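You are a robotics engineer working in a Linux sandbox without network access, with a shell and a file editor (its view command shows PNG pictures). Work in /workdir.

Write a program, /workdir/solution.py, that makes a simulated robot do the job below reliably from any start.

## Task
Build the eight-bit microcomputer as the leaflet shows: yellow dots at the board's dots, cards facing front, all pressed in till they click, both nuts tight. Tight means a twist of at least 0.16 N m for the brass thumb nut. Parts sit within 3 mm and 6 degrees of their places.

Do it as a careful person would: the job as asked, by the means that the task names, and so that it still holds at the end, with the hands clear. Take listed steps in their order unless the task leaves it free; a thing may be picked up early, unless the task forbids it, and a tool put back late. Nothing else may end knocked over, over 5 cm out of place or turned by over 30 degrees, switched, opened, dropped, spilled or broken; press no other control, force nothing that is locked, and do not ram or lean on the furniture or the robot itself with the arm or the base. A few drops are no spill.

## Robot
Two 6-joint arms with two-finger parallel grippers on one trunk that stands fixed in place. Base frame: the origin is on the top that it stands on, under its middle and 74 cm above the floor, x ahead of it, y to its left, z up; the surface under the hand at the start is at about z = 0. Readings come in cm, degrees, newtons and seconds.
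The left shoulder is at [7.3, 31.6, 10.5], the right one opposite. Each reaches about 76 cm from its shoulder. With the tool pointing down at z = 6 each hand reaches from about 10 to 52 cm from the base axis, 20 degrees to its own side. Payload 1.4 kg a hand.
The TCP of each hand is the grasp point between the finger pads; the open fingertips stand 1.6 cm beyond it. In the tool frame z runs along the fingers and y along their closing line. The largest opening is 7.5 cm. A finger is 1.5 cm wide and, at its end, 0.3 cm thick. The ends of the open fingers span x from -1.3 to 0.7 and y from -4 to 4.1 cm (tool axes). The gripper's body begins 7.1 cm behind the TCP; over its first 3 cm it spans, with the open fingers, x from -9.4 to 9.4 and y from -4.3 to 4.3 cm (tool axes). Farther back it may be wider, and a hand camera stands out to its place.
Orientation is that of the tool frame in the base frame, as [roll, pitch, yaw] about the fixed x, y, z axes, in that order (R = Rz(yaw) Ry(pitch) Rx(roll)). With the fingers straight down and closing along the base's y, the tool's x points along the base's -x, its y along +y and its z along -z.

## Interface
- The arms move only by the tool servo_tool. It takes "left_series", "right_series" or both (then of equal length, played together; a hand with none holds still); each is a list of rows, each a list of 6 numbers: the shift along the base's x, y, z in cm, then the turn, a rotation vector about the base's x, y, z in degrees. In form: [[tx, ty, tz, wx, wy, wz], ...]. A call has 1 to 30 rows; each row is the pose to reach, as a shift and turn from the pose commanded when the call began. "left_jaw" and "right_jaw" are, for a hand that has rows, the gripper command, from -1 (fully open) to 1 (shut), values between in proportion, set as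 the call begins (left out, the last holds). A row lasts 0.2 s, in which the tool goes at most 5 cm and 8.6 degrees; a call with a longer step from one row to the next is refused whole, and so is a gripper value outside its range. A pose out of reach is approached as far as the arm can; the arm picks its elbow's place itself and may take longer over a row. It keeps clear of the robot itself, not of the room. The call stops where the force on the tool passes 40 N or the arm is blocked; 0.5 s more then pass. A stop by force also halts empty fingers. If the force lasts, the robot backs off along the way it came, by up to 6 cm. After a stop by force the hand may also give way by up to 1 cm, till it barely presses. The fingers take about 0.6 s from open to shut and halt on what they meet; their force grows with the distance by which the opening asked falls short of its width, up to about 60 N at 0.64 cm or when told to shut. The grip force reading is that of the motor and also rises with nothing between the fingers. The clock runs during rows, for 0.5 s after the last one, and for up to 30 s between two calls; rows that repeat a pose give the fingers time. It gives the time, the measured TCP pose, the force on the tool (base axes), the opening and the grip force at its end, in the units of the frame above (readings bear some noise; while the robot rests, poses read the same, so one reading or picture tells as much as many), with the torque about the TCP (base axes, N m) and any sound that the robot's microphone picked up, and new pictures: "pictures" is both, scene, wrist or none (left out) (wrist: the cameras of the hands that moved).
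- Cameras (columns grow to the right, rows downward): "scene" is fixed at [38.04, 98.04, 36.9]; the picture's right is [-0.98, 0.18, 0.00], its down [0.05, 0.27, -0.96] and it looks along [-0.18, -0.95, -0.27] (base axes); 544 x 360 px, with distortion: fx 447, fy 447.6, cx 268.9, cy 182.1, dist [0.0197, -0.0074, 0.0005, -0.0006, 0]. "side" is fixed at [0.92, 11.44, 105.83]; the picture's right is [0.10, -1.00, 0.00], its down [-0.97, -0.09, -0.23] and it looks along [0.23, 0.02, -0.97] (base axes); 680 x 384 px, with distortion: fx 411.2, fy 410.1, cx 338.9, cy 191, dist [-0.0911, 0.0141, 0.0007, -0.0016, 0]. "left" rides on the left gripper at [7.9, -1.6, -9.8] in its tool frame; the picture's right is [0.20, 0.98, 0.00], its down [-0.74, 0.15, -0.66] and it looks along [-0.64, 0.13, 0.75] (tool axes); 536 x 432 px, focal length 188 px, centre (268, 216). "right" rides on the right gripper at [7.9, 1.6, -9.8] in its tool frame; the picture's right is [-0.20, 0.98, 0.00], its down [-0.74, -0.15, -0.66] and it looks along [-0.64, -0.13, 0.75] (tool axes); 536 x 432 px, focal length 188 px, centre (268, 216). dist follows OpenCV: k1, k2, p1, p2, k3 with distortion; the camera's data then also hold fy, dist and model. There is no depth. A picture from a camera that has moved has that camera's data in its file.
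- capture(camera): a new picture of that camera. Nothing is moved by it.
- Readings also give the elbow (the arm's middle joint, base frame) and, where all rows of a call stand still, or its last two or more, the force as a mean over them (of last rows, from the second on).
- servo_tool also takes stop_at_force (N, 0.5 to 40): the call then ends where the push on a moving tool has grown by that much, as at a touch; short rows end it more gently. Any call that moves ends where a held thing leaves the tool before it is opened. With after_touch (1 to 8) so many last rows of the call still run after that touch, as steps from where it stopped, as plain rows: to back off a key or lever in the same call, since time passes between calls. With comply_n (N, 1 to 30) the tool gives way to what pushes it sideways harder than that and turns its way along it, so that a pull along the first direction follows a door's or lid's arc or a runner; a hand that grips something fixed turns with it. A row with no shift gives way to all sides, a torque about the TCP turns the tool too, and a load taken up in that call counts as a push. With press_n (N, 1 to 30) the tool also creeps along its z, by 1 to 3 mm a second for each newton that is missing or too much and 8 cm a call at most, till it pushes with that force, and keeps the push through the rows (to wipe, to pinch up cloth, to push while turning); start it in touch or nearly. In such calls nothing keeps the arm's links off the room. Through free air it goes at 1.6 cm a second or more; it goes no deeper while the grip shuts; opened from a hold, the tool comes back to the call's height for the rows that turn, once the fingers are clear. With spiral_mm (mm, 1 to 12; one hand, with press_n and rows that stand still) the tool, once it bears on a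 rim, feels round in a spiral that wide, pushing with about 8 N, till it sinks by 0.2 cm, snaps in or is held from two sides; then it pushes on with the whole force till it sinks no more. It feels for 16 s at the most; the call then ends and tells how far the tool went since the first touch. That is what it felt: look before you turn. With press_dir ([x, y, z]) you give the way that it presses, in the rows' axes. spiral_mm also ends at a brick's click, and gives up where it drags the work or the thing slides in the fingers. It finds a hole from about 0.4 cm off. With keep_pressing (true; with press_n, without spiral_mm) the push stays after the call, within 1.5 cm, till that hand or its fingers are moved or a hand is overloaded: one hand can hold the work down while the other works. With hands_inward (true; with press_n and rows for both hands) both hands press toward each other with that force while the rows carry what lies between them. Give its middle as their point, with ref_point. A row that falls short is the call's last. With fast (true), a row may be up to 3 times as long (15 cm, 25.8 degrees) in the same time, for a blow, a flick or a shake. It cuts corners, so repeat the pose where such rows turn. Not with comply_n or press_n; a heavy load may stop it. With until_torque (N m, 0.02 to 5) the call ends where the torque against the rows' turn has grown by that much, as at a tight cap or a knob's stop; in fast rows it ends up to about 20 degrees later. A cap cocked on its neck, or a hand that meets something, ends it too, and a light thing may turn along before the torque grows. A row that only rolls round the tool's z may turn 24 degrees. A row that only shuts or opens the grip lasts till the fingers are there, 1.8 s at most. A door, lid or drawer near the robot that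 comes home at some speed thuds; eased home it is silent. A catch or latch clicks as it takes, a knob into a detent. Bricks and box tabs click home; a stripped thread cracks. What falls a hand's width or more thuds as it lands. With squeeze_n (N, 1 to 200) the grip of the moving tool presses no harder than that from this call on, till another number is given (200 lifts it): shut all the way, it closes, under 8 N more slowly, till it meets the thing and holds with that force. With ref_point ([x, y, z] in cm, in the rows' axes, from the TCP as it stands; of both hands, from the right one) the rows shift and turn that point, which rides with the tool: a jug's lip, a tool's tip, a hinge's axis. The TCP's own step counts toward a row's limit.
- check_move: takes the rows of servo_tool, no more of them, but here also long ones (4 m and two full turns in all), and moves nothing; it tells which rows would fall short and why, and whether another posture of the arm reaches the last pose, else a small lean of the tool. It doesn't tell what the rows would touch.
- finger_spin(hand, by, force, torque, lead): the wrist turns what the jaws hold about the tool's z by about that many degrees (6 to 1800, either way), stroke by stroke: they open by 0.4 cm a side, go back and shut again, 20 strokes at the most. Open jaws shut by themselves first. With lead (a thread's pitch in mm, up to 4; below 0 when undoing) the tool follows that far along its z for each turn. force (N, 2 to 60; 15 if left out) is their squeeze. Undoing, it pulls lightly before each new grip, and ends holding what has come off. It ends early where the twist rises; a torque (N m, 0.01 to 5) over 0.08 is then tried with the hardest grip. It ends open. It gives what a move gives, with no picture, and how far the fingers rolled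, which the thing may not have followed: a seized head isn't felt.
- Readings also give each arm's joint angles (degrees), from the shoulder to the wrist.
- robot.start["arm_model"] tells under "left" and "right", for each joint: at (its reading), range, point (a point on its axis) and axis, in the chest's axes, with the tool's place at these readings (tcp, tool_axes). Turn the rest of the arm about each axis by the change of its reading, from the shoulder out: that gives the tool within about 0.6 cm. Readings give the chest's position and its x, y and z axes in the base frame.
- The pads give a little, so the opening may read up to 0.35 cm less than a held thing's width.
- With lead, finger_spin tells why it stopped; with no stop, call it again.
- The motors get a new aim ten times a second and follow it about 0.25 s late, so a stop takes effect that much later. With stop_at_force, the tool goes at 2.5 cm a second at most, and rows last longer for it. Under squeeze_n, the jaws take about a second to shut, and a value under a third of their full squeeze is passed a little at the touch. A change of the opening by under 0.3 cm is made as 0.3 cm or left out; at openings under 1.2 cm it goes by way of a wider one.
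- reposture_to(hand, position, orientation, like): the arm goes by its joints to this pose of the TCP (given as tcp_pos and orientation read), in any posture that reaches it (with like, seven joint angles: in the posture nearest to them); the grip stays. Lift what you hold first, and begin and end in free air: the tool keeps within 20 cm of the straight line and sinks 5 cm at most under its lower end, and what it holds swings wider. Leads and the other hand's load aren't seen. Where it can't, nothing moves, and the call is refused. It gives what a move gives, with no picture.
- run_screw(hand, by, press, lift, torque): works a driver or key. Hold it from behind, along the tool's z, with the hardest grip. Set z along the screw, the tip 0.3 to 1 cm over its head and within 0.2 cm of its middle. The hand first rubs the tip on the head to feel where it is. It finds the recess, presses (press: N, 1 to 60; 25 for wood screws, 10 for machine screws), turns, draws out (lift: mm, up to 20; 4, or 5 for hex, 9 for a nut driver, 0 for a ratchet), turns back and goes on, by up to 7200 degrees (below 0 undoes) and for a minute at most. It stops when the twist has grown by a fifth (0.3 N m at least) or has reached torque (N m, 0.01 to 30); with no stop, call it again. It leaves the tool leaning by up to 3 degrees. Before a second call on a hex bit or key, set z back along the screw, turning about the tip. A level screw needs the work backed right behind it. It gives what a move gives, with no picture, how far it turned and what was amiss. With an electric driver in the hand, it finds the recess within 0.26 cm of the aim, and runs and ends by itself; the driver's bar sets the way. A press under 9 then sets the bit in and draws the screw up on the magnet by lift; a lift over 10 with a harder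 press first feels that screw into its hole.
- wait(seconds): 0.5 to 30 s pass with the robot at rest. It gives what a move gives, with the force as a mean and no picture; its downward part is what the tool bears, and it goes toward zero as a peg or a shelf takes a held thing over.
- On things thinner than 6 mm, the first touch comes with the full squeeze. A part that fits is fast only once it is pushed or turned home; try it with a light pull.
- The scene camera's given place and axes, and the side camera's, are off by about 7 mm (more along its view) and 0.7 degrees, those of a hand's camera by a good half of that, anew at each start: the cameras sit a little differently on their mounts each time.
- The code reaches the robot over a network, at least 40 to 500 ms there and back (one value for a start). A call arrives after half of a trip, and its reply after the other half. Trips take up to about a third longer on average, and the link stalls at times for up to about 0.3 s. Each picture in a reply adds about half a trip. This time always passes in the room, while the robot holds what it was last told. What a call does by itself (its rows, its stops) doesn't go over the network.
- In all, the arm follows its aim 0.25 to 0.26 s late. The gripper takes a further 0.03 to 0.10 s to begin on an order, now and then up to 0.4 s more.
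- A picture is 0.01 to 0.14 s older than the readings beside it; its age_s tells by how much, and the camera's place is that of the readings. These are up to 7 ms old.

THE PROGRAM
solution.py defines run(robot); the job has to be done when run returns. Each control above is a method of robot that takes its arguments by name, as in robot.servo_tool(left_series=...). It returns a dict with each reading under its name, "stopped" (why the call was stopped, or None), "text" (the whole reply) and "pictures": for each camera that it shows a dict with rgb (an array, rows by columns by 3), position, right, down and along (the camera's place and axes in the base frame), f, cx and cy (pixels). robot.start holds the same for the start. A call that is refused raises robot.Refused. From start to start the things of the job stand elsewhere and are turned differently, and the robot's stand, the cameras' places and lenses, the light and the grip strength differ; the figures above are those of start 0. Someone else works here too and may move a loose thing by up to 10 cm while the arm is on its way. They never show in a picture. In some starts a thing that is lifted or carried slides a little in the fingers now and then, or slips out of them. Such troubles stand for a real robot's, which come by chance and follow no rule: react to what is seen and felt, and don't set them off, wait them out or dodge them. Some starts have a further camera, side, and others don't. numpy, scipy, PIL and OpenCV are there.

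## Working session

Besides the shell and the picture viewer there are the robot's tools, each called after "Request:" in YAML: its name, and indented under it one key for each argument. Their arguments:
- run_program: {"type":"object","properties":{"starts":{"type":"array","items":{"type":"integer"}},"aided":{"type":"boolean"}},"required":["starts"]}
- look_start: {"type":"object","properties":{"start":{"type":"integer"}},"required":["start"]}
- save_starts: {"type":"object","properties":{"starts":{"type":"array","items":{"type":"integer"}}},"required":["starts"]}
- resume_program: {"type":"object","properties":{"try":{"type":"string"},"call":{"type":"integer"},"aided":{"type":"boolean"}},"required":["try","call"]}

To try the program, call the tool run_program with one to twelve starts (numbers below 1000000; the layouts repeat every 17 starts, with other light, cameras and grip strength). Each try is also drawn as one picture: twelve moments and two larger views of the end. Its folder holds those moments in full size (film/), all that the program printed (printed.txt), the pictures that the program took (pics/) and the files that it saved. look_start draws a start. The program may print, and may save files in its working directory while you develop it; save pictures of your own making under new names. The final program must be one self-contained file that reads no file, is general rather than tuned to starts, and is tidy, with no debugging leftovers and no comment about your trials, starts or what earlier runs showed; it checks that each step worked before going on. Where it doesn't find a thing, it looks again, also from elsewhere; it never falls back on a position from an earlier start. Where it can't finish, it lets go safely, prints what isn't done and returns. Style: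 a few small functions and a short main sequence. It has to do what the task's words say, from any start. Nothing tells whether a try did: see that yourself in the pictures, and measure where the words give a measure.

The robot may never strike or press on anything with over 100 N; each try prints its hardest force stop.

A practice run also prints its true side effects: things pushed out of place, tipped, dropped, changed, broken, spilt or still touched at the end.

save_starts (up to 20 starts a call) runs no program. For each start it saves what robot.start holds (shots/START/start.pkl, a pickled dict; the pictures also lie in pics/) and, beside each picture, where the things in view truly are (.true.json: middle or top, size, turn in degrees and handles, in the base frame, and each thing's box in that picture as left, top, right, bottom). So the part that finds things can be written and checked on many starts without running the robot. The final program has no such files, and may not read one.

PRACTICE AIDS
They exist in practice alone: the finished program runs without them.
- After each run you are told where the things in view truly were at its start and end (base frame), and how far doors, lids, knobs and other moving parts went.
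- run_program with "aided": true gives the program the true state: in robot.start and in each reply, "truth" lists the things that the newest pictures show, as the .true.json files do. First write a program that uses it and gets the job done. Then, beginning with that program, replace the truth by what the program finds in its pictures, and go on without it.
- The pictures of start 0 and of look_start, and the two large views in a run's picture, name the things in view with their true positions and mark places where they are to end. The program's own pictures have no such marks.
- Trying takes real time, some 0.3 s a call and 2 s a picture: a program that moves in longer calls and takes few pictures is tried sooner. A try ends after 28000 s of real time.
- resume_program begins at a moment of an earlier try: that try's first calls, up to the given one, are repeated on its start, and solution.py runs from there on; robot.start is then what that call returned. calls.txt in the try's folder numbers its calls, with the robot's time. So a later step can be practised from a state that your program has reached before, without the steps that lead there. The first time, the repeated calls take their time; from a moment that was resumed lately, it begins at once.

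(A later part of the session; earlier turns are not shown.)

Request:
run_program:
  starts: [245,211,194,160,143,109]
  aided: true

```text
start 245: the program ran to its end; ended at 324 s after 151 calls; force stops 0; side effects: none; picture: runs/043_start245/film.png
truly, at the start (base frame, cm): green main board middle [31.0, 21.5, 4.9], turned 14.0 degrees; hold-down bar middle [38.1, 38.9, 0.5], turned -76.0 degrees; white processor chip middle [29.0, -0.2, 0.8], turned -89.0 degrees; black memory chip middle [19.6, -7.3, 0.8], turned -89.0 degrees; black memory chip middle [24.2, 0.0, 0.8], turned -89.0 degrees; grey window chip middle [14.6, -0.2, 0.8], turned -89.0 degrees; purple timer chip middle [24.4, -7.1, 0.8], turned -89.0 degrees; silver clock module middle [29.2, -7.6, 0.9], turned -89.0 degrees; blue relay middle [14.8, -7.4, 1.3], turned -89.0 degrees; red circuit card middle [19.8, 54.3, 3.9], turned -78.0 degrees; yellow circuit card middle [11.6, 52.6, 3.9], turned -78.0 degrees; blue circuit card middle [28.1, 56.0, 3.9], turned -78.0 degrees; white circuit card middle [24.0, 55.2, 3.9], turned -78.0 degrees; black circuit card middle [15.7, 53.4, 3.9], turned -78.0 degrees; brass thumb nut middle [33.9, -6.7, 1.1], turned -89.0 degrees; brass thumb nut middle [33.8, 0.5, 1.1], turned -89.0 degrees
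truly, at the end (base frame, cm): green main board middle [31.0, 21.5, 4.9], turned 14.0 degrees; hold-down bar middle [38.1, 38.9, 0.5], turned -76.0 degrees; white processor chip middle [29.0, -0.2, 0.8], turned -89.0 degrees; black memory chip middle [19.6, -7.3, 0.8], turned -89.0 degrees; black memory chip middle [24.2, 0.0, 0.8], turned -89.0 degrees; grey window chip middle [14.6, -0.2, 0.8], turned -89.0 degrees; purple timer chip middle [24.4, -7.1, 0.8], turned -89.0 degrees; silver clock module middle [29.2, -7.6, 0.9], turned -89.0 degrees; blue relay middle [14.8, -7.4, 1.3], turned -89.0 degrees; red circuit card middle [23.8, 25.0, 4.9], turned 15.0 degrees; yellow circuit card middle [12.4, 50.1, 3.9], turned -60.0 degrees; blue circuit card middle [27.1, 58.2, 3.9], turned -60.0 degrees; white circuit card middle [23.4, 56.1, 3.9], turned -60.0 degrees; black circuit card middle [16.0, 52.2, 3.9], turned -60.0 degrees; brass thumb nut middle [33.9, -6.7, 1.1], turned -89.0 degrees; brass thumb nut middle [33.8, 0.5, 1.1], turned -89.0 degrees

start 211: the program ran to its end; ended at 360 s after 199 calls; force stops 0; side effects: none; picture: runs/043_start211/film.png
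truly, at the start (base frame, cm): green main board middle [31.0, 21.5, 4.9], turned 14.0 degrees; hold-down bar middle [38.1, 38.9, 0.5], turned -76.0 degrees; white processor chip middle [29.0, -0.2, 0.8], turned -89.0 degrees; black memory chip middle [19.6, -7.3, 0.8], turned -89.0 degrees; black memory chip middle [24.2, 0.0, 0.8], turned -89.0 degrees; grey window chip middle [14.6, -0.2, 0.8], turned -89.0 degrees; purple timer chip middle [24.4, -7.1, 0.8], turned -89.0 degrees; silver clock module middle [29.2, -7.6, 0.9], turned -89.0 degrees; blue relay middle [14.8, -7.4, 1.3], turned -89.0 degrees; red circuit card middle [19.8, 54.3, 3.9], turned -78.0 degrees; yellow circuit card middle [11.6, 52.6, 3.9], turned -78.0 degrees; blue circuit card middle [28.1, 56.0, 3.9], turned -78.0 degrees; white circuit card middle [24.0, 55.2, 3.9], turned -78.0 degrees; black circuit card middle [15.7, 53.4, 3.9], turned -78.0 degrees; brass thumb nut middle [33.9, -6.7, 1.1], turned -89.0 degrees; brass thumb nut middle [33.8, 0.5, 1.1], turned -89.0 degrees
truly, at the end (base frame, cm): green main board middle [31.0, 21.5, 4.9], turned 14.0 degrees; hold-down bar middle [38.1, 38.9, 0.5], turned -76.0 degrees; white processor chip middle [29.0, -0.2, 0.8], turned -89.0 degrees; black memory chip middle [19.6, -7.3, 0.8], turned -89.0 degrees; black memory chip middle [24.2, 0.0, 0.8], turned -89.0 degrees; grey window chip middle [14.6, -0.2, 0.8], turned -89.0 degrees; purple timer chip middle [24.4, -7.1, 0.8], turned -89.0 degrees; silver clock module middle [29.2, -7.6, 0.9], turned -89.0 degrees; blue relay middle [14.8, -7.4, 1.3], turned -89.0 degrees; red circuit card middle [23.8, 25.0, 4.9], turned 15.0 degrees; yellow circuit card middle [12.4, 50.4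, 3.9], turned -61.0 degrees; blue circuit card middle [27.2, 58.4, 3.9], turned -61.0 degrees; white circuit card middle [23.5, 56.3, 3.9], turned -61.0 degrees; black circuit card middle [16.1, 52.4, 3.9], turned -61.0 degrees; brass thumb nut middle [33.9, -6.7, 1.1], turned -89.0 degrees; brass thumb nut middle [33.8, 0.5, 1.1], turned -89.0 degrees

start 194: the program ran to its end; ended at 321 s after 157 calls; force stops 0; side effects: none; picture: runs/043_start194/film.png
truly, at the start (base frame, cm): green main board middle [31.0, 21.5, 4.9], turned 14.0 degrees; hold-down bar middle [38.1, 38.9, 0.5], turned -76.0 degrees; white processor chip middle [29.0, -0.2, 0.8], turned -89.0 degrees; black memory chip middle [19.6, -7.3, 0.8], turned -89.0 degrees; black memory chip middle [24.2, 0.0, 0.8], turned -89.0 degrees; grey window chip middle [14.6, -0.2, 0.8], turned -89.0 degrees; purple timer chip middle [24.4, -7.1, 0.8], turned -89.0 degrees; silver clock module middle [29.2, -7.6, 0.9], turned -89.0 degrees; blue relay middle [14.8, -7.4, 1.3], turned -89.0 degrees; red circuit card middle [19.8, 54.3, 3.9], turned -78.0 degrees; yellow circuit card middle [11.6, 52.6, 3.9], turned -78.0 degrees; blue circuit card middle [28.1, 56.0, 3.9], turned -78.0 degrees; white circuit card middle [24.0, 55.2, 3.9], turned -78.0 degrees; black circuit card middle [15.7, 53.4, 3.9], turned -78.0 degrees; brass thumb nut middle [33.9, -6.7, 1.1], turned -89.0 degrees; brass thumb nut middle [33.8, 0.5, 1.1], turned -89.0 degrees
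truly, at the end (base frame, cm): green main board middle [31.0, 21.5, 4.9], turned 14.0 degrees; hold-down bar middle [38.1, 38.9, 0.5], turned -76.0 degrees; white processor chip middle [29.0, -0.2, 0.8], turned -89.0 degrees; black memory chip middle [19.6, -7.3, 0.8], turned -89.0 degrees; black memory chip middle [24.2, 0.0, 0.8], turned -89.0 degrees; grey window chip middle [14.6, -0.2, 0.8], turned -89.0 degrees; purple timer chip middle [24.4, -7.1, 0.8], turned -89.0 degrees; silver clock module middle [29.2, -7.6, 0.9], turned -89.0 degrees; blue relay middle [14.8, -7.4, 1.3], turned -89.0 degrees; red circuit card middle [23.8, 25.0, 5.0], turned 14.0 degrees; yellow circuit card middle [12.3, 50.3, 3.9], turned -61.0 degrees; blue circuit card middle [27.1, 58.3, 3.9], turned -61.0 degrees; white circuit card middle [23.4, 56.3, 3.9], turned -61.0 degrees; black circuit card middle [16.0, 52.4, 3.9], turned -61.0 degrees; brass thumb nut middle [33.9, -6.7, 1.1], turned -89.0 degrees; brass thumb nut middle [33.8, 0.5, 1.1], turned -89.0 degrees

start 160: the program ran to its end; ended at 363 s after 166 calls; force stops 0; side effects: none; picture: runs/043_start160/film.png
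truly, at the start (base frame, cm): green main board middle [31.0, 21.5, 4.9], turned 14.0 degrees; hold-down bar middle [38.1, 38.9, 0.5], turned -76.0 degrees; white processor chip middle [29.0, -0.2, 0.8], turned -89.0 degrees; black memory chip middle [19.6, -7.3, 0.8], turned -89.0 degrees; black memory chip middle [24.2, 0.0, 0.8], turned -89.0 degrees; grey window chip middle [14.6, -0.2, 0.8], turned -89.0 degrees; purple timer chip middle [24.4, -7.1, 0.8], turned -89.0 degrees; silver clock module middle [29.2, -7.6, 0.9], turned -89.0 degrees; blue relay middle [14.8, -7.4, 1.3], turned -89.0 degrees; red circuit card middle [19.8, 54.3, 3.9], turned -78.0 degrees; yellow circuit card middle [11.6, 52.6, 3.9], turned -78.0 degrees; blue circuit card middle [28.1, 56.0, 3.9], turned -78.0 degrees; white circuit card middle [24.0, 55.2, 3.9], turned -78.0 degrees; black circuit card middle [15.7, 53.4, 3.9], turned -78.0 degrees; brass thumb nut middle [33.9, -6.7, 1.1], turned -89.0 degrees; brass thumb nut middle [33.8, 0.5, 1.1], turned -89.0 degrees
truly, at the end (base frame, cm): green main board middle [31.0, 21.5, 4.9], turned 14.0 degrees; hold-down bar middle [38.1, 38.9, 0.5], turned -76.0 degrees; white processor chip middle [29.0, -0.2, 0.8], turned -89.0 degrees; black memory chip middle [19.6, -7.3, 0.8], turned -89.0 degrees; black memory chip middle [24.2, 0.0, 0.8], turned -89.0 degrees; grey window chip middle [14.6, -0.2, 0.8], turned -89.0 degrees; purple timer chip middle [24.4, -7.1, 0.8], turned -89.0 degrees; silver clock module middle [29.2, -7.6, 0.9], turned -89.0 degrees; blue relay middle [14.8, -7.4, 1.3], turned -89.0 degrees; red circuit card middle [23.8, 25.0, 4.9], turned 14.0 degrees; yellow circuit card middle [12.3, 50.3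, 3.9], turned -61.0 degrees; blue circuit card middle [27.1, 58.3, 3.9], turned -61.0 degrees; white circuit card middle [23.4, 56.3, 3.9], turned -61.0 degrees; black circuit card middle [16.0, 52.3, 3.9], turned -61.0 degrees; brass thumb nut middle [33.9, -6.7, 1.1], turned -89.0 degrees; brass thumb nut middle [33.8, 0.5, 1.1], turned -89.0 degrees

start 143: the program ran to its end; ended at 382 s after 186 calls; force stops 0; side effects: none; picture: runs/043_start143/film.png
truly, at the start (base frame, cm): green main board middle [31.0, 21.5, 4.9], turned 14.0 degrees; hold-down bar middle [38.1, 38.9, 0.5], turned -76.0 degrees; white processor chip middle [29.0, -0.2, 0.8], turned -89.0 degrees; black memory chip middle [19.6, -7.3, 0.8], turned -89.0 degrees; black memory chip middle [24.2, 0.0, 0.8], turned -89.0 degrees; grey window chip middle [14.6, -0.2, 0.8], turned -89.0 degrees; purple timer chip middle [24.4, -7.1, 0.8], turned -89.0 degrees; silver clock module middle [29.2, -7.6, 0.9], turned -89.0 degrees; blue relay middle [14.8, -7.4, 1.3], turned -89.0 degrees; red circuit card middle [19.8, 54.3, 3.9], turned -78.0 degrees; yellow circuit card middle [11.6, 52.6, 3.9], turned -78.0 degrees; blue circuit card middle [28.1, 56.0, 3.9], turned -78.0 degrees; white circuit card middle [24.0, 55.2, 3.9], turned -78.0 degrees; black circuit card middle [15.7, 53.4, 3.9], turned -78.0 degrees; brass thumb nut middle [33.9, -6.7, 1.1], turned -89.0 degrees; brass thumb nut middle [33.8, 0.5, 1.1], turned -89.0 degrees
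truly, at the end (base frame, cm): green main board middle [31.0, 21.5, 4.9], turned 14.0 degrees; hold-down bar middle [38.1, 38.9, 0.5], turned -76.0 degrees; white processor chip middle [29.0, -0.2, 0.8], turned -89.0 degrees; black memory chip middle [19.6, -7.3, 0.8], turned -89.0 degrees; black memory chip middle [24.2, 0.0, 0.8], turned -89.0 degrees; grey window chip middle [14.6, -0.2, 0.8], turned -89.0 degrees; purple timer chip middle [24.4, -7.1, 0.8], turned -89.0 degrees; silver clock module middle [29.2, -7.6, 0.9], turned -89.0 degrees; blue relay middle [14.8, -7.4, 1.3], turned -89.0 degrees; red circuit card middle [23.9, 25.0, 5.0], turned 14.0 degrees; yellow circuit card middle [12.3, 50.4, 3.9], turned -62.0 degrees; blue circuit card middle [27.2, 58.1, 3.9], turned -62.0 degrees; white circuit card middle [23.5, 56.1, 3.9], turned -62.0 degrees; black circuit card middle [16.0, 52.3, 3.9], turned -62.0 degrees; brass thumb nut middle [33.9, -6.7, 1.1], turned -89.0 degrees; brass thumb nut middle [33.8, 0.5, 1.1], turned -89.0 degrees

start 109: the program ran to its end; ended at 388 s after 218 calls; force stops 0; side effects: none; picture: runs/043_start109/film.png
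truly, at the start (base frame, cm): green main board middle [31.0, 21.5, 4.9], turned 14.0 degrees; hold-down bar middle [38.1, 38.9, 0.5], turned -76.0 degrees; white processor chip middle [29.0, -0.2, 0.8], turned -89.0 degrees; black memory chip middle [19.6, -7.3, 0.8], turned -89.0 degrees; black memory chip middle [24.2, 0.0, 0.8], turned -89.0 degrees; grey window chip middle [14.6, -0.2, 0.8], turned -89.0 degrees; purple timer chip middle [24.4, -7.1, 0.8], turned -89.0 degrees; silver clock module middle [29.2, -7.6, 0.9], turned -89.0 degrees; blue relay middle [14.8, -7.4, 1.3], turned -89.0 degrees; red circuit card middle [19.8, 54.3, 3.9], turned -78.0 degrees; yellow circuit card middle [11.6, 52.6, 3.9], turned -78.0 degrees; blue circuit card middle [28.1, 56.0, 3.9], turned -78.0 degrees; white circuit card middle [24.0, 55.2, 3.9], turned -78.0 degrees; black circuit card middle [15.7, 53.4, 3.9], turned -78.0 degrees; brass thumb nut middle [33.9, -6.7, 1.1], turned -89.0 degrees; brass thumb nut middle [33.8, 0.5, 1.1], turned -89.0 degrees
truly, at the end (base frame, cm): green main board middle [31.1, 23.0, 4.9], turned 13.0 degrees; hold-down bar middle [38.1, 38.9, 0.5], turned -76.0 degrees; white processor chip middle [29.0, -0.2, 0.8], turned -89.0 degrees; black memory chip middle [19.6, -7.3, 0.8], turned -89.0 degrees; black memory chip middle [24.2, 0.0, 0.8], turned -89.0 degrees; grey window chip middle [14.6, -0.2, 0.8], turned -89.0 degrees; purple timer chip middle [24.4, -7.1, 0.8], turned -89.0 degrees; silver clock module middle [29.2, -7.6, 0.9], turned -89.0 degrees; blue relay middle [14.8, -7.4, 1.3], turned -89.0 degrees; red circuit card middle [24.0, 26.6, 4.9], turned 13.0 degrees; yellow circuit card middle [12.3, 50.2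, 3.9], turned -61.0 degrees; blue circuit card middle [27.1, 58.2, 3.9], turned -61.0 degrees; white circuit card middle [23.5, 56.1, 3.9], turned -61.0 degrees; black circuit card middle [16.0, 52.3, 3.9], turned -61.0 degrees; brass thumb nut middle [33.9, -6.7, 1.1], turned -89.0 degrees; brass thumb nut middle [33.8, 0.5, 1.1], turned -89.0 degrees
```

```bash
cd /workdir && cp prog.py solution.py; for s in 245 211 194 160 143 109; do f=runs/043_start$s/log.txt; echo "== $s"; grep -A8 " swivel" $f | grep "see rack.* 3 " | cut -c1-170; grep "SETBACK\|!!" $f | cut -c1-150; done; awk '/ insert/{f=1} f' runs/043_start109/log.txt | cut -c1-170 | grep -v settle | head -90
```

```text
== 245
[88]     see rack  w 0.30 q 0.36 3 [-0.15  0.04  0.2   0.81  0.92 -0.82]
[142]   !! None ['heard: snap']
== 211
[98]     see rack  w 0.28 q 0.32 3 [ 0.14  0.01  0.15 -0.16  0.64 -0.58]
[190]   !! None ['heard: snap']
== 194
[86]     see rack  w 0.28 q 0.31 3 [ 0.17 -0.01  0.03  0.36 -0.27 -1.5 ]
[148]   !! None ['heard: snap']
== 160
[87]     see rack  w 0.26 q 0.34 3 [-0.17  0.01  0.22  1.11  0.61 -1.11]
[157]   !! None ['heard: snap']
== 143
[85]     see rack  w 0.34 q 0.39 3 [ 0.08  0.06  0.22  0.97  0.85 -1.72]
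[177]   !! None ['heard: snap']
== 109
[82]     see rack  w 0.30 q 0.41 3 [ 0.17  0.12  0.1   1.13  0.36 -1.24]
[148] SETBACK the red card may stand askew
[209]   !! None ['heard: snap']
[97]  insert
[101]     see board  w 0.33 q 0.51 3 [-0.68 -1.12  0.16 -0.27  0.2  -2.65]
[101]     held w 0.33 q 0.51 moved 0.00 rel [0.74 0.77 3.21 2.76] true [0.79 0.79 3.2  3.   1.  ]
[101]  gauge
[106]     see board  w 0.34 q 0.47  [0.02 0.15 0.08 0.03 0.08 0.27]
[106]     held w 0.34 q 0.47 moved 0.00 rel [ 1.53 -0.14  2.24 -0.19] true [ 1.59 -0.13  2.3   0.    0.  ]
[109]     see board  w 0.31 q 0.46  [ 0.04 -0.07 -0.07 -0.13 -0.04 -0.03]
[109]     held w 0.31 q 0.46 moved 0.00 rel [ 1.14  0.07  1.4  -0.18] true [1.22 0.06 1.4  0.   1.  ]
[113]    push 10 [-3.3 -0.1 13. ] [ 0.04  0.05 -0.07]
[114]     see board  w 0.31 q 0.46  [ 0.14  0.02 -0.13  0.11 -0.16  0.  ]
[114]     held w 0.31 q 0.46 moved 0.00 rel [ 1.17  0.07  0.73 -0.19] true [1.22 0.06 0.7  0.   1.  ]
[114]   landed [1.2 0.  0.8] miss [-0.03  0.07 -0.07] true [1.22 0.06 0.7  0.   1.  ]
[116]   height 0.07
[118]     see board  w 0.32 q 0.49  [-0.18 -0.19  0.2  -0.16  0.04 -0.16]
[118]     held w 0.32 q 0.49 moved 0.00 rel [ 0.43 -0.08  1.86  0.11] true [ 0.47 -0.06  1.8   0.    0.  ]
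[127]     see board  w 0.31 q 0.49  [ 0.06  0.23 -0.06  0.19  0.07  0.21]
[127]     held w 0.31 q 0.49 moved 0.00 rel [-0.09 -0.18  1.13 -0.21] true [ 0.04 -0.16  1.1   0.    1.  ]
[136]     see board  w 0.32 q 0.50  [ 0.04  0.   -0.    0.   -0.05 -0.02]
[136]     held w 0.32 q 0.50 moved 0.00 rel [-0.    0.02  1.16  0.19] true [0.08 0.03 1.1  0.   1.  ]
[140]    push 10 [-0.4  0.4 12.3] [ 0.04  0.   -0.21]
[141]     see board  w 0.30 q 0.49  [ 0.09 -0.03 -0.07 -0.01 -0.14 -0.03]
[141]     held w 0.30 q 0.49 moved 0.00 rel [-0.1  -0.02  0.43  0.23] true [ 0.06 -0.06  0.3   0.    1.  ]
[141]   landed [0.  0.  0.8] miss [-0.1  -0.02 -0.37] true [ 0.06 -0.06  0.3   0.    1.  ]
[142]    push 10 [-1.2  0.1 15.5] [ 0.01  0.   -0.03]
[143]    push 13 [-0.5  1.  17.4] [ 0.06 -0.04 -0.05]
[144]    push 16 [ 0.2  0.5 20.2] [ 0.03  0.03 -0.06]
[145]    push 19 [ 0.5  0.7 24. ] [ 0.03 -0.01 -0.04]
[146]    push 22 [-0.7  0.6 24.2] [ 0.01 -0.04 -0.22]
[147]    push 25 [-2.9  0.  27.2] [-0.03  0.03 -0.2 ]
[148] SETBACK the red card may stand askew
[148]  recover
[153]   confirm board ['0.34/0.52', '0.11/0.12', '0.14/0.13', '0.34/0.52', '0.19/0.22'] [30.38 22.87 -0.11  0.36  1.09 13.22]
[153]     see board  w 0.39 q 0.52 1 [ 0.03 -0.01  0.01 -0.03 -0.08  0.  ]
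[153] FIT red card real 357 cpu 73
[153]  insert
[155]     see board  w 0.34 q 0.51 3 [ 0.06  0.05  0.07 -0.27  0.05  0.33]
[155]     held w 0.34 q 0.51 moved 0.00 rel [ 0.27 -0.14  3.47 -0.25] true [ 0.26 -0.24  3.4   0.    0.  ]
[155]  gauge
[160]     see board  w 0.33 q 0.46  [ 0.07  0.08 -0.01  0.14 -0.17 -0.02]
[160]     held w 0.33 q 0.46 moved 0.00 rel [ 1.53 -0.13  2.78  0.36] true [ 1.52 -0.12  2.8   0.    0.  ]
[165]     see board  w 0.30 q 0.45  [ 0.03 -0.09 -0.04 -0.14 -0.01 -0.02]
[165]     held w 0.30 q 0.45 moved 0.00 rel [ 1.17  0.03  1.8  -0.04] true [ 1.23 -0.05  1.7   0.    1.  ]
[169]    push 10 [-2.  -1.3 13.1] [ 0.04  0.06 -0.04]
[170]     see board  w 0.30 q 0.46  [ 0.16  0.04 -0.09  0.09 -0.31  0.  ]
[170]     held w 0.30 q 0.46 moved 0.00 rel [ 1.11  0.05  0.83 -0.05] true [ 1.23 -0.05  0.7   0.    1.  ]
[170]   landed [1.2 0.  0.8] miss [-0.09  0.05  0.03] true [ 1.23 -0.05  0.7   0.    1.  ]
[175]     see board  w 0.30 q 0.50  [-0.23 -0.02  0.16 -0.07  0.42  0.01]
[175]     held w 0.30 q 0.50 moved 0.00 rel [-0.65 -0.08  2.2   0.16] true [-0.64 -0.13  2.1   0.    1.  ]
[182]     see board  w 0.29 q 0.48  [ 0.05 -0.05 -0.04 -0.09 -0.09 -0.09]
[182]     held w 0.29 q 0.48 moved 0.00 rel [-1.32  0.08  1.86  0.15] true [-1.22  0.    1.8   0.    1.  ]
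[186]    push 10 [-0.4  0.6 14. ] [ 0.05  0.04 -0.09]
[187]     see board  w 0.28 q 0.46  [ 0.12  0.02 -0.09  0.23 -0.26 -0.08]
[187]     held w 0.28 q 0.46 moved 0.00 rel [-1.32  0.08  0.69  0.11] true [-1.22  0.    0.5   0.    2.  ]
[187]   landed [-1.2  0.   0.8] miss [-0.12  0.08 -0.11] true [-1.22  0.    0.5   0.    2.  ]
[189]   gauged both [-0.16  0.    0.05  0.    1.71 -0.  ]
[191]     see board  w 0.30 q 0.49  [-0.08  0.07  0.07 -0.04  0.12  0.1 ]
[191]     held w 0.30 q 0.49 moved 0.00 rel [ 0.11  0.04  1.46 -0.22] true [ 0.31 -0.04  1.4   0.    0.  ]
[202]     see board  w 0.31 q 0.47  [-0.02 -0.05  0.   -0.13  0.12 -0.02]
[202]     held w 0.31 q 0.47 moved 0.00 rel [-0.02  0.08  1.1   0.03] true [0.11 0.   1.   0.   0.  ]
[206]    push 10 [-2.8  0.4 13.8] [ 0.06  0.05 -0.15]
[207]     see board  w 0.29 q 0.47  [ 0.11  0.03 -0.07  0.15 -0.14  0.02]
[207]     held w 0.29 q 0.47 moved 0.00 rel [-0.06  0.    0.55  0.01] true [ 0.09 -0.1   0.5   0.    0.  ]
[207]   landed [0.  0.  0.8] miss [-0.06  0.   -0.25] true [ 0.09 -0.1   0.5   0.    0.  ]
[208]    push 10 [-3.  -0.7 14.1] [ 0.    0.01 -0.01]
[209]   !! None ['heard: snap']
[209]    push 13 [ 0.4 -0.3 11.6] [ 0.03 -0.01 -0.44]
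[211]    opening +1.5
[213]  withdraw
[218] END real 424 cpu 77
```

```bash
cd /workdir && grep -c "askew" runs/03[3-9]*/log.txt runs/04*/log.txt | grep -v ":0"; for f in $(grep -l askew runs/03[3-9]*/log.txt runs/04*/log.txt); do echo "== $f"; grep -B14 -A3 "askew" $f | grep "landed\|askew\|confirm\|push 2" | cut -c1-170; done; sed -n 1,400p src/e_bench.py
```

```text
runs/038_start186/log.txt:1
runs/043_start109/log.txt:1
== runs/038_start186/log.txt
[825]   landed [0.  0.  0.8] miss [-0.03  0.02 -0.13] true [0.13 0.06 0.5  0.   1.  ]
[830]    push 22 [ 0.9  0.5 24.3] [-0.06  0.08 -0.1 ]
[831]    push 25 [ 0.6 -0.2 26.6] [-0.07  0.09 -0.27]
[832] SETBACK the blue card may stand askew
[841]   confirm board ['0.36/0.52', '0.36/0.52', '0.36/0.52', '0.36/0.52', '0.35/0.51'] [23.15 -6.07  0.08  0.76  0.25 -8.1 ]
== runs/043_start109/log.txt
[141]   landed [0.  0.  0.8] miss [-0.1  -0.02 -0.37] true [ 0.06 -0.06  0.3   0.    1.  ]
[146]    push 22 [-0.7  0.6 24.2] [ 0.01 -0.04 -0.22]
[147]    push 25 [-2.9  0.  27.2] [-0.03  0.03 -0.2 ]
[148] SETBACK the red card may stand askew
[153]   confirm board ['0.34/0.52', '0.11/0.12', '0.14/0.13', '0.34/0.52', '0.19/0.22'] [30.38 22.87 -0.11  0.36  1.09 13.22]
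# ---------------------------------------------------------------- the bench: where things are, and ways between them

HAND = np.vstack([grid(np.linspace(-9.4, 9.4, 9), np.linspace(-4.3, 4.3, 5), [-7.1, -10]),
                  grid([-9.4, -4.4, 1], [-6, 6], [-11, -15]), grid([10.5], [-3, 3], [-9, -12])])
BODY = np.array([[[-9.4, -4.3, -15], [-9.4, -4.3, -7.1]], [[9.4, 4.3, -7.1], [0.7, 4.3, -4.6]]])
LEAFLET_X = 52  # the leaflet stands beyond this, leaning back
PARKED = {"left": np.array([45, -3, 93, 80, 90, 0.0]), "right": np.array([-45, -3, 93, 80, 90, 0.0])}
# The least quality of a stand's fit, the least worth of a part's, and the quality that is good enough to learn from.
SEEN, FAINT, CLEAR = {"board": 0.22, "tray": 0.17, "rack": 0.15}, {"chip": 0.11, "card": 0.13, "nut": 0.11, "bar": 0.12}, 0.28
Fit = namedtuple("Fit", "worth quality pose")


def best(fits):
    return max(fits, key=lambda fit: fit.worth, default=Fit(0, 0, None))


class Bench:
    """The arms and the things of the job."""

    def __init__(self, robot):
        # A Kalman filter's state: ten errors of each arm, then x, y and yaw of each stand.
        self.state, self.robot = np.zeros(29), robot
        self.spread = np.diag(np.array(([2.5] * 6 + [1, 1, 3, 3]) * 2 + [30] * 9) ** 2.0)
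        self.arms = [Arm(robot, side, self.state[10 * k:10 * k + 10]) for k, side in enumerate(SHOULDERS)]
        self.board, self.tray, self.parts = make_board(), make_tray(), make_parts()
        self.rack = Rack([part for part in self.parts if part.kind == "card"])
        self.stands = [self.board, self.tray, self.rack]

    def learn(self, arm, stand, seen):
        """Refines an arm's errors from a stand, which lies flat on the table, as its camera saw it."""
        a, s = 10 * (arm.side == "right") + np.arange(10), 20 + 3 * self.stands.index(stand) + np.arange(3)

        def miss(state):
            tool = chain(arm.side, arm.read + arm.skew(arm.read, state[a]))[-1]
            return split(inv(tool) @ flat(*state[s]) @ inv(arm.mount @ seen))

        T = arm.camera @ seen
        self.spread[s, s] += [0.003, 0.003, 0.02]
        for _ in range(2):
            J = np.zeros((6, 29))
            for k in np.r_[a, s]:
                J[:, k] = (miss(self.state + 0.01 * np.eye(29)[k]) - miss(self.state)) / 0.01
            total = J @ self.spread @ J.T + np.diag([0.2, 0.2, 0.2, 0.6, 0.6, 0.6]) ** 2
            error = miss(self.state)
            if error @ inv(total) @ error < 40 and self.spread[s[0], s[0]] < 100:
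                break
            self.state[s], self.spread[s], self.spread[:, s] = [*T[:2, 3], yaw_of(T)], 0, 0
            self.spread[s, s] = 99
        else:
            return
        gain = self.spread @ J.T @ inv(total)
        self.state -= gain @ error
        self.spread -= gain @ J @ self.spread

    def known(self):
        return [thing for thing in self.stands + self.parts if thing.local is not None]

    def distance(self, points, skip=()):
        """How far points are from the robot's post and shoulders and from all known things but these."""
        shoulders = [np.maximum(norm(points[:, :2] - at[:2], axis=1) - 4.5, points[:, 2] - 15) for at in SHOULDERS.values()]
        things = [thing.distance(points) for thing in self.known() if thing not in skip]
        return np.min([norm(points[:, :2], axis=1) - 2] + shoulders + things, 0)

    def scene(self, thing, T):
        """The model of a thing at T with the parts on it, among the other things."""
        own, others = list(thing.solids), []
        for other in self.known():
            if other.host is thing:
                own += moved(other.solids, other.local)
            elif other is not thing and norm(other.pose[:3, 3] - T[:3, 3]) < 22:
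                others += moved(other.solids, inv(T) @ other.pose)
        return Model(own, thing.step, others)

    def sight(self, arm, thing, places, slack, tries=1, ground=TABLE, reaches=WIDE, pivot=np.eye(4)):
        """Fits of a thing to the arm's picture, from those of the places where its colours agree best."""
        hidden = arm.hidden(moved(arm.held.solids, arm.held.local) if arm.held not in (None, thing) else [])
        poses, fits = inv(arm.camera) @ places, []
        ends = np.hstack([places[:, :2] @ [*corner, 1] for corner in (thing.lows.min(0), thing.highs.max(0))])
        scores = thing.likeness(arm.image, hidden, poses, ground)
        if thing is self.tray:
            scores *= np.mean([part.likeness(arm.image, hidden, poses @ part.local, None, 0.4)
                               for part in self.parts if part.host is thing] or [1], 0)
        for k in promising(scores, ends, tries, 5 * thing.step):
            T, quality = track(arm.image, hidden, self.scene(thing, places[k]), poses[k], slack, reaches, pivot)
            fits.append(Fit(thing.likeness(arm.image, hidden, T[None], ground)[0] * quality ** 0.5, quality, arm.camera @ T))
        return fits

    def see_stand(self, arm, stand, reach=0):
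        """Fits a stand to the arm's picture. With reach, it may be that far off, and the arm's errors are learnt."""
        slack, pivot = np.array([0.4, 0.4, 0.3, 0.7, 0.7, 1]) * (4 if reach else 1), inv(stand.pose) @ pose(arm.pose[:3, 3])
        fits = [fit._replace(worth=1.15 * fit.worth) for fit in self.sight(arm, stand, stand.pose[None], slack, pivot=pivot)]
        for far, tries in ((reach, 3), (0, 1), (1.2, 6), (2.5 * reach, 8)) if reach else ():
            places = around(stand.pose, far, 0.6, steps(1.5 * far, 4))
            fits += self.sight(arm, stand, places, slack, tries, reaches=WIDEST, pivot=pivot)
            fits = [fit for fit in fits if fit.quality > SEEN[stand.name] + 0.08 * (norm((fit.pose - stand.pose)[:3, 3]) > 2)]
            if best(fits).quality > CLEAR:
                break
        fit = best(fits)
        if fit.quality < SEEN[stand.name]:
            return False
        seen = inv(arm.camera) @ fit.pose
        if reach and fit.quality > CLEAR:
            self.learn(arm, stand, seen)
        stand.put(arm.camera @ seen)
        return True

    def see_part(self, arm, part, reach=0, rise=0.003):
        """Fits a part at rest to the arm's picture. It may be off by reach, and by rise in its height."""
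        slack, ground = part.slack(rise), {None: TABLE, self.tray: BEIGE}.get(part.host)
        turns = [0] if part.kind == "nut" else steps(5 + 5 * reach, 2 if part.kind == "bar" else 5)
        if reach and part.kind == "chip":
            turns = np.r_[turns, turns + 180]
        reaches = WIDE if reach and part.kind == "bar" else NARROW
        fits = self.sight(arm, part, part.pose[None], slack, 1, ground, reaches)
        fits += self.sight(arm, part, around(part.pose, reach or 0.45, 0.15, turns), slack, 3, ground, reaches)
        if part.kind in ("chip", "nut"):
            marked = cv2.dilate(yellow(arm.image), np.ones((9, 9), np.uint8))
            fits = [fit for fit in fits if norm(split(inv(part.pose) @ fit.pose) / [1, 1, 1, 9, 9, 9]) < 1.2
                    or sample(marked, pixels(apply(inv(arm.camera) @ fit.pose, [[part.mark]])))]
        fit = best(fit for fit in fits if fit.quality > 0.13)
        if fit.worth > FAINT[part.kind]:
            part.put(fit.pose, part.host)
        return fit.worth > FAINT[part.kind]

    def see_held(self, arm):
        """Fits the held part where it may have slid between the pads. A card, seen edge-on, tells nothing."""
        part, slack = arm.held, (0.3, 0.02, 0.003, 0.03, 0.03, 0.3)
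        if part.kind != "card":
            pads = part.pads()
            slides = part.pose @ pads @ flat(steps(1, 0.1), 0) @ inv(pads)
            stays, moves = (best(self.sight(arm, part, places, slack, 2, None, NARROW, pads)) for places in (part.pose[None], slides))
            fit = moves if moves.worth > 1.15 * stays.worth else stays
            if fit.quality > 0.15:
                part.put(fit.pose, arm)

    def clearance(self, arm, q, gap, skip=()):
        """How far the hand, and what it holds, would stay from everything else at these joint readings."""
        tool = arm.tool_at(q)
        load = [apply(arm.held.local, arm.held.model.points[::5])] if arm.held else []
        points = apply(tool, np.vstack([HAND, finger_points(gap), *load]))
        before_leaflet = (LEAFLET_X + 0.5 * points[:, 2] - points[:, 0])[points[:, 2] > 3]
        peaks = [outside(apply(inv(tool) @ thing.pose, thing.peaks), *BODY).min() for thing in self.known() if thing is not arm.held]
        return min(points[:, 2].min(), points[:len(HAND), 2].min() - 3, before_leaflet.min(),
                   self.distance(points, [arm.held, *skip]).min(), *peaks)

    def rise(self, arm, q, level):
        """A way straight up till the lowest point is at that level, leaning the hand where the wrist ends."""
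        tool = arm.tool_at(q)
        foot = (tool @ arm.held.local)[:3, 3] if arm.held else apply(tool, FINGERTIP)
        axis, path, lean = apply(flat(0, 0, q[0]), [0, 1, 0]), [q], 0
        for height in np.linspace(0, level - foot[2], int(max(level - foot[2], 0) / 1.5) + 2)[1:] * (level > foot[2]):
            for lean in sorted(np.arange(-60, 61, 2), key=lambda a: abs(a - lean)):
                q = arm.solve(up(height) @ pose(foot, axis * lean) @ pose(-foot) @ tool)
                if room(q) > 1.5:
                    path.append(q)
                    break
        return path

    def make_way(self, arm=None):
        """Parks every arm but this one."""
        for other in self.arms:
            if other is not arm and np.abs(other.read - PARKED[other.side]).max() > 8:
                other.travel(self.way(other, PARKED[other.side]))

    def travel(self, arm, goal):
        self.make_way(arm)
        arm.travel(self.way(arm, goal))

    def way(self, arm, goal):
        """The lowest way to joint readings that is clear."""
        ways = []
        enough = min(1.5, *(self.clearance(arm, q, arm.gap) - 0.3 for q in (arm.read, goal)))
        for level in (0, 4, 6.5, 9.5, 12, 15, 19):
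            out, home = self.rise(arm, arm.read, level), self.rise(arm, goal, level)[::-1]
            path = out[1:] + arm.between(out[-1], home[0], 2) + home[1:]
            ways.append((min(self.clearance(arm, q, arm.gap) for q in path), path))
            if ways[-1][0] >= enough:
                break
        clear, path = max(ways, key=lambda way: way[0])
        if clear < min(enough, 0.3):
            raise Setback("no clear way for the %s arm" % arm.side)
        return path
```

```bash
cd /workdir && grep -A14 "^\[444\] SETBACK" runs/042_start204/log.txt | cut -c1-150; echo; awk '/^\[2[89][0-9]\]|^\[3[0-9][0-9]\]|^\[4[0-4][0-9]\]/' runs/042_start207/log.txt | grep "landed\|push\|FIT\|plan\|SETB\|came\|by_seat\|!!\|press_top" | cut -c1-150; echo; awk '/^\[[5-9][0-9]\]|^\[[12][0-9][0-9]\]/' runs/042_start212/log.txt | grep "landed\|push\|FIT\|plan\|SETB\|came\|by_seat\|!!\|press_top" | cut -c1-150 | head -50
```

```text
[444] SETBACK the right arm was stopped in row 4 (right hand): the force on the tool passed its limit at 40 N (the readings are from after the stop); 
[444]  recover
[453]   confirm board ['0.39/0.55', '0.39/0.55', '0.39/0.55', '0.39/0.55', '0.13/0.12'] [ 38.9   13.76   0.05  -0.09   1.17 -90.39]
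[453]     see board  w 0.45 q 0.55 1 [ 0.02  0.04 -0.    0.05 -0.04 -0.02]
[453]  set_down
[458]     see tray  w 0.44 q 0.38 3 [-0.04 -0.15  0.08 -0.03 -0.06 -0.12]
[462]    settle 4 [ 0.01 -0.07  0.02] [-0.09 -0.06 -0.05] bias [-0.07 -0.55  0.36  0.17 -0.12 -0.42]
[466]    opening +2.8
[468] FIT timer real 892 cpu 118
[470]  plan timer right tilt 10 [ 34.2   -7.18 133.18  44.34  96.4   36.33] None 1.9s
[471]    opening +2.8
[473]     see tray  w 0.38 q 0.34 3 [-0.08 -0.05  0.05  0.08 -0.27 -0.14]
[473]     see timer  w 0.39 q 0.43 [-0.04 -0.14 -0.   -1.32]
[474]  grip
[476]     see tray  w 0.38 q 0.38  [ 0.    0.04 -0.08  0.06  0.03 -0.19]

[287]    push 8 [-0.5 -1.4  5.9] [-0.07 -0.08 -0.27]
[288]   landed [0.5  0.   0.36] miss [-0.01  0.   -0.07] true [0.45 0.04 0.33 1.   0.  ]
[326]    push 8 [-4.2 -4.4  3.7] [-0.09 -0.14 -0.31]
[327]   landed [0.   0.   0.36] miss [-0.03 -0.03 -0.1 ] true [0.04 0.07 0.23 1.   0.  ]
[328]    push 10 [-3.4 -3.1  9.2] [-0.01  0.   -0.08]
[329]    push 13 [-5.3 -3.7 11.8] [-0.07 -0.03 -0.07]
[330]    push 16 [ 3.3  2.6 18. ] [-0.   -0.   -0.05]
[334]  press_top
[352]    push 10 [ 4.3  3.7 11.6] [-0.04 -0.15 -0.33]
[353]    push 13 [ 2.4  2.5 15.3] [-0.05  0.02 -0.11]
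[354]    push 16 [ 2.5  3.2 18. ] [-0.07  0.01 -0.09]
[355]    push 19 [ 1.3  1.3 20.1] [-0.11 -0.09 -0.15]
[356]    push 22 [-1.6 -1.5 21.6] [-0.13 -0.11 -0.21]
[357]    push 25 [ 0.2  0.4 26.1] [-0.07  0.01 -0.11]
[358]    push 28 [ 1.5  1.  27.3] [-0.08 -0.09 -0.55]
[359]   !! stopped in row 5 (right hand): the arm was blocked (hand on something outside); the commanded pose is now the measured one []
[359] SETBACK the right arm was stopped in row 5 (right hand): the arm was blocked (hand on something outside); the commanded pose is now the measured
[368]   by_seat True [ 0.04  0.14  0.17 -0.   -0.    0.15]
[368] FIT second memory chip real 776 cpu 101
[370]  plan second memory chip left tilt 5 [ -27.13   38.7    73.73   65.18   94.38 -104.71] None 4.0s
[400]   came_along False q 0.47
[421]    push 8 [-2.1  1.7 10.5] [-0.06 -0.01 -0.14]
[422]   landed [0.5  0.   0.36] miss [ 0.15 -0.   -0.09] true [ 0.67 -0.02  0.33  0.    1.  ]

[84]    push 8 [0.1 0.  7.5] [ 0.   -0.1  -0.22]
[85]   landed [0.5  0.   0.36] miss [-0.08  0.09 -0.06] true [0.4  0.1  0.33 0.   1.  ]
[108]    push 8 [0.7 0.2 6.6] [-0.02 -0.08 -0.23]
[109]   landed [0.   0.   0.36] miss [ 0.05 -0.   -0.22] true [0.   0.   0.13 0.   1.  ]
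[110]    push 10 [ 3.6  4.  13. ] [ 0.05 -0.03 -0.09]
[111]    push 13 [ 0.9 -0.2 14.3] [ 0.01 -0.04 -0.06]
[112]    push 16 [-2.7 -3.1 13.3] [-0.01 -0.04 -0.08]
[113]    push 19 [ 1.4  1.2 19.7] [-0.04  0.01 -0.09]
[117]  press_top
[126]    push 10 [-5.5 -6.2  3.1] [-0.02 -0.21 -0.21]
[127]    push 13 [ 3.8  4.7 14.8] [ 0.02  0.   -0.08]
[128]    push 16 [ 1.8  2.4 15. ] [-0.02 -0.   -0.09]
[129]    push 19 [-0.9 -0.7 18.4] [-0.03 -0.01 -0.1 ]
[130]    push 22 [-0.2 -0.1 22.3] [-0.09 -0.07 -0.16]
[131]    push 25 [ 1.7  3.2 26.9] [-0.07 -0.05 -0.08]
[132]    push 28 [ 0.5  0.4 28.1] [-0.11  0.05 -0.22]
[133]    push 31 [ 0.1 -0.5 30.6] [-0.09 -0.04 -0.37]
[135] SETBACK the processor did not click
[144]   by_seat False [-0. -0.  0. -0. -0.  0.]
[151] FIT processor real 596 cpu 89
[157]  plan processor left tilt 5 [-37.63  26.19  90.24  54.42  85.48 -32.24] [ 44.   3.   0.   0.   0. 120.] 6.4s
[163]  plan processor left tilt 5 [-38.66  25.99  90.9   54.03  83.73 -35.33] None 2.6s
[202]    push 8 [-3.8  2.7  9. ] [-0.08 -0.06 -0.11]
[203]   landed [0.5  0.   0.36] miss [-0.05 -0.08 -0.02] true [ 0.51 -0.11  0.33  1.    3.  ]
[226]    push 8 [-1.8  1.2  9.2] [-0.16 -0.11 -0.11]
[227]   landed [0.   0.   0.36] miss [-0.01  0.05 -0.21] true [ 0.01 -0.    0.13  1.    2.  ]
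[228]    push 10 [-0.3  1.5 12.9] [-0.01 -0.05 -0.11]
[229]    push 13 [-2.6  2.8 16.7] [-0.03 -0.01 -0.06]
[233]  press_top
[257]    push 10 [ 0.6 -0.8 12.4] [-0.06 -0.05 -0.15]
[258]    push 13 [-1.5  1.5 16.5] [-0.05  0.01 -0.11]
[259]   !! None ['heard: snap']
[259]    push 16 [ 0.  -0.3 19.3] [-0.03 -0.04 -0.13]
[261] FIT first memory chip real 693 cpu 98
[265]  plan first memory chip right tilt 5 [ 28.61  13.78 110.58  47.92  93.7   30.72] None 5.7s
```

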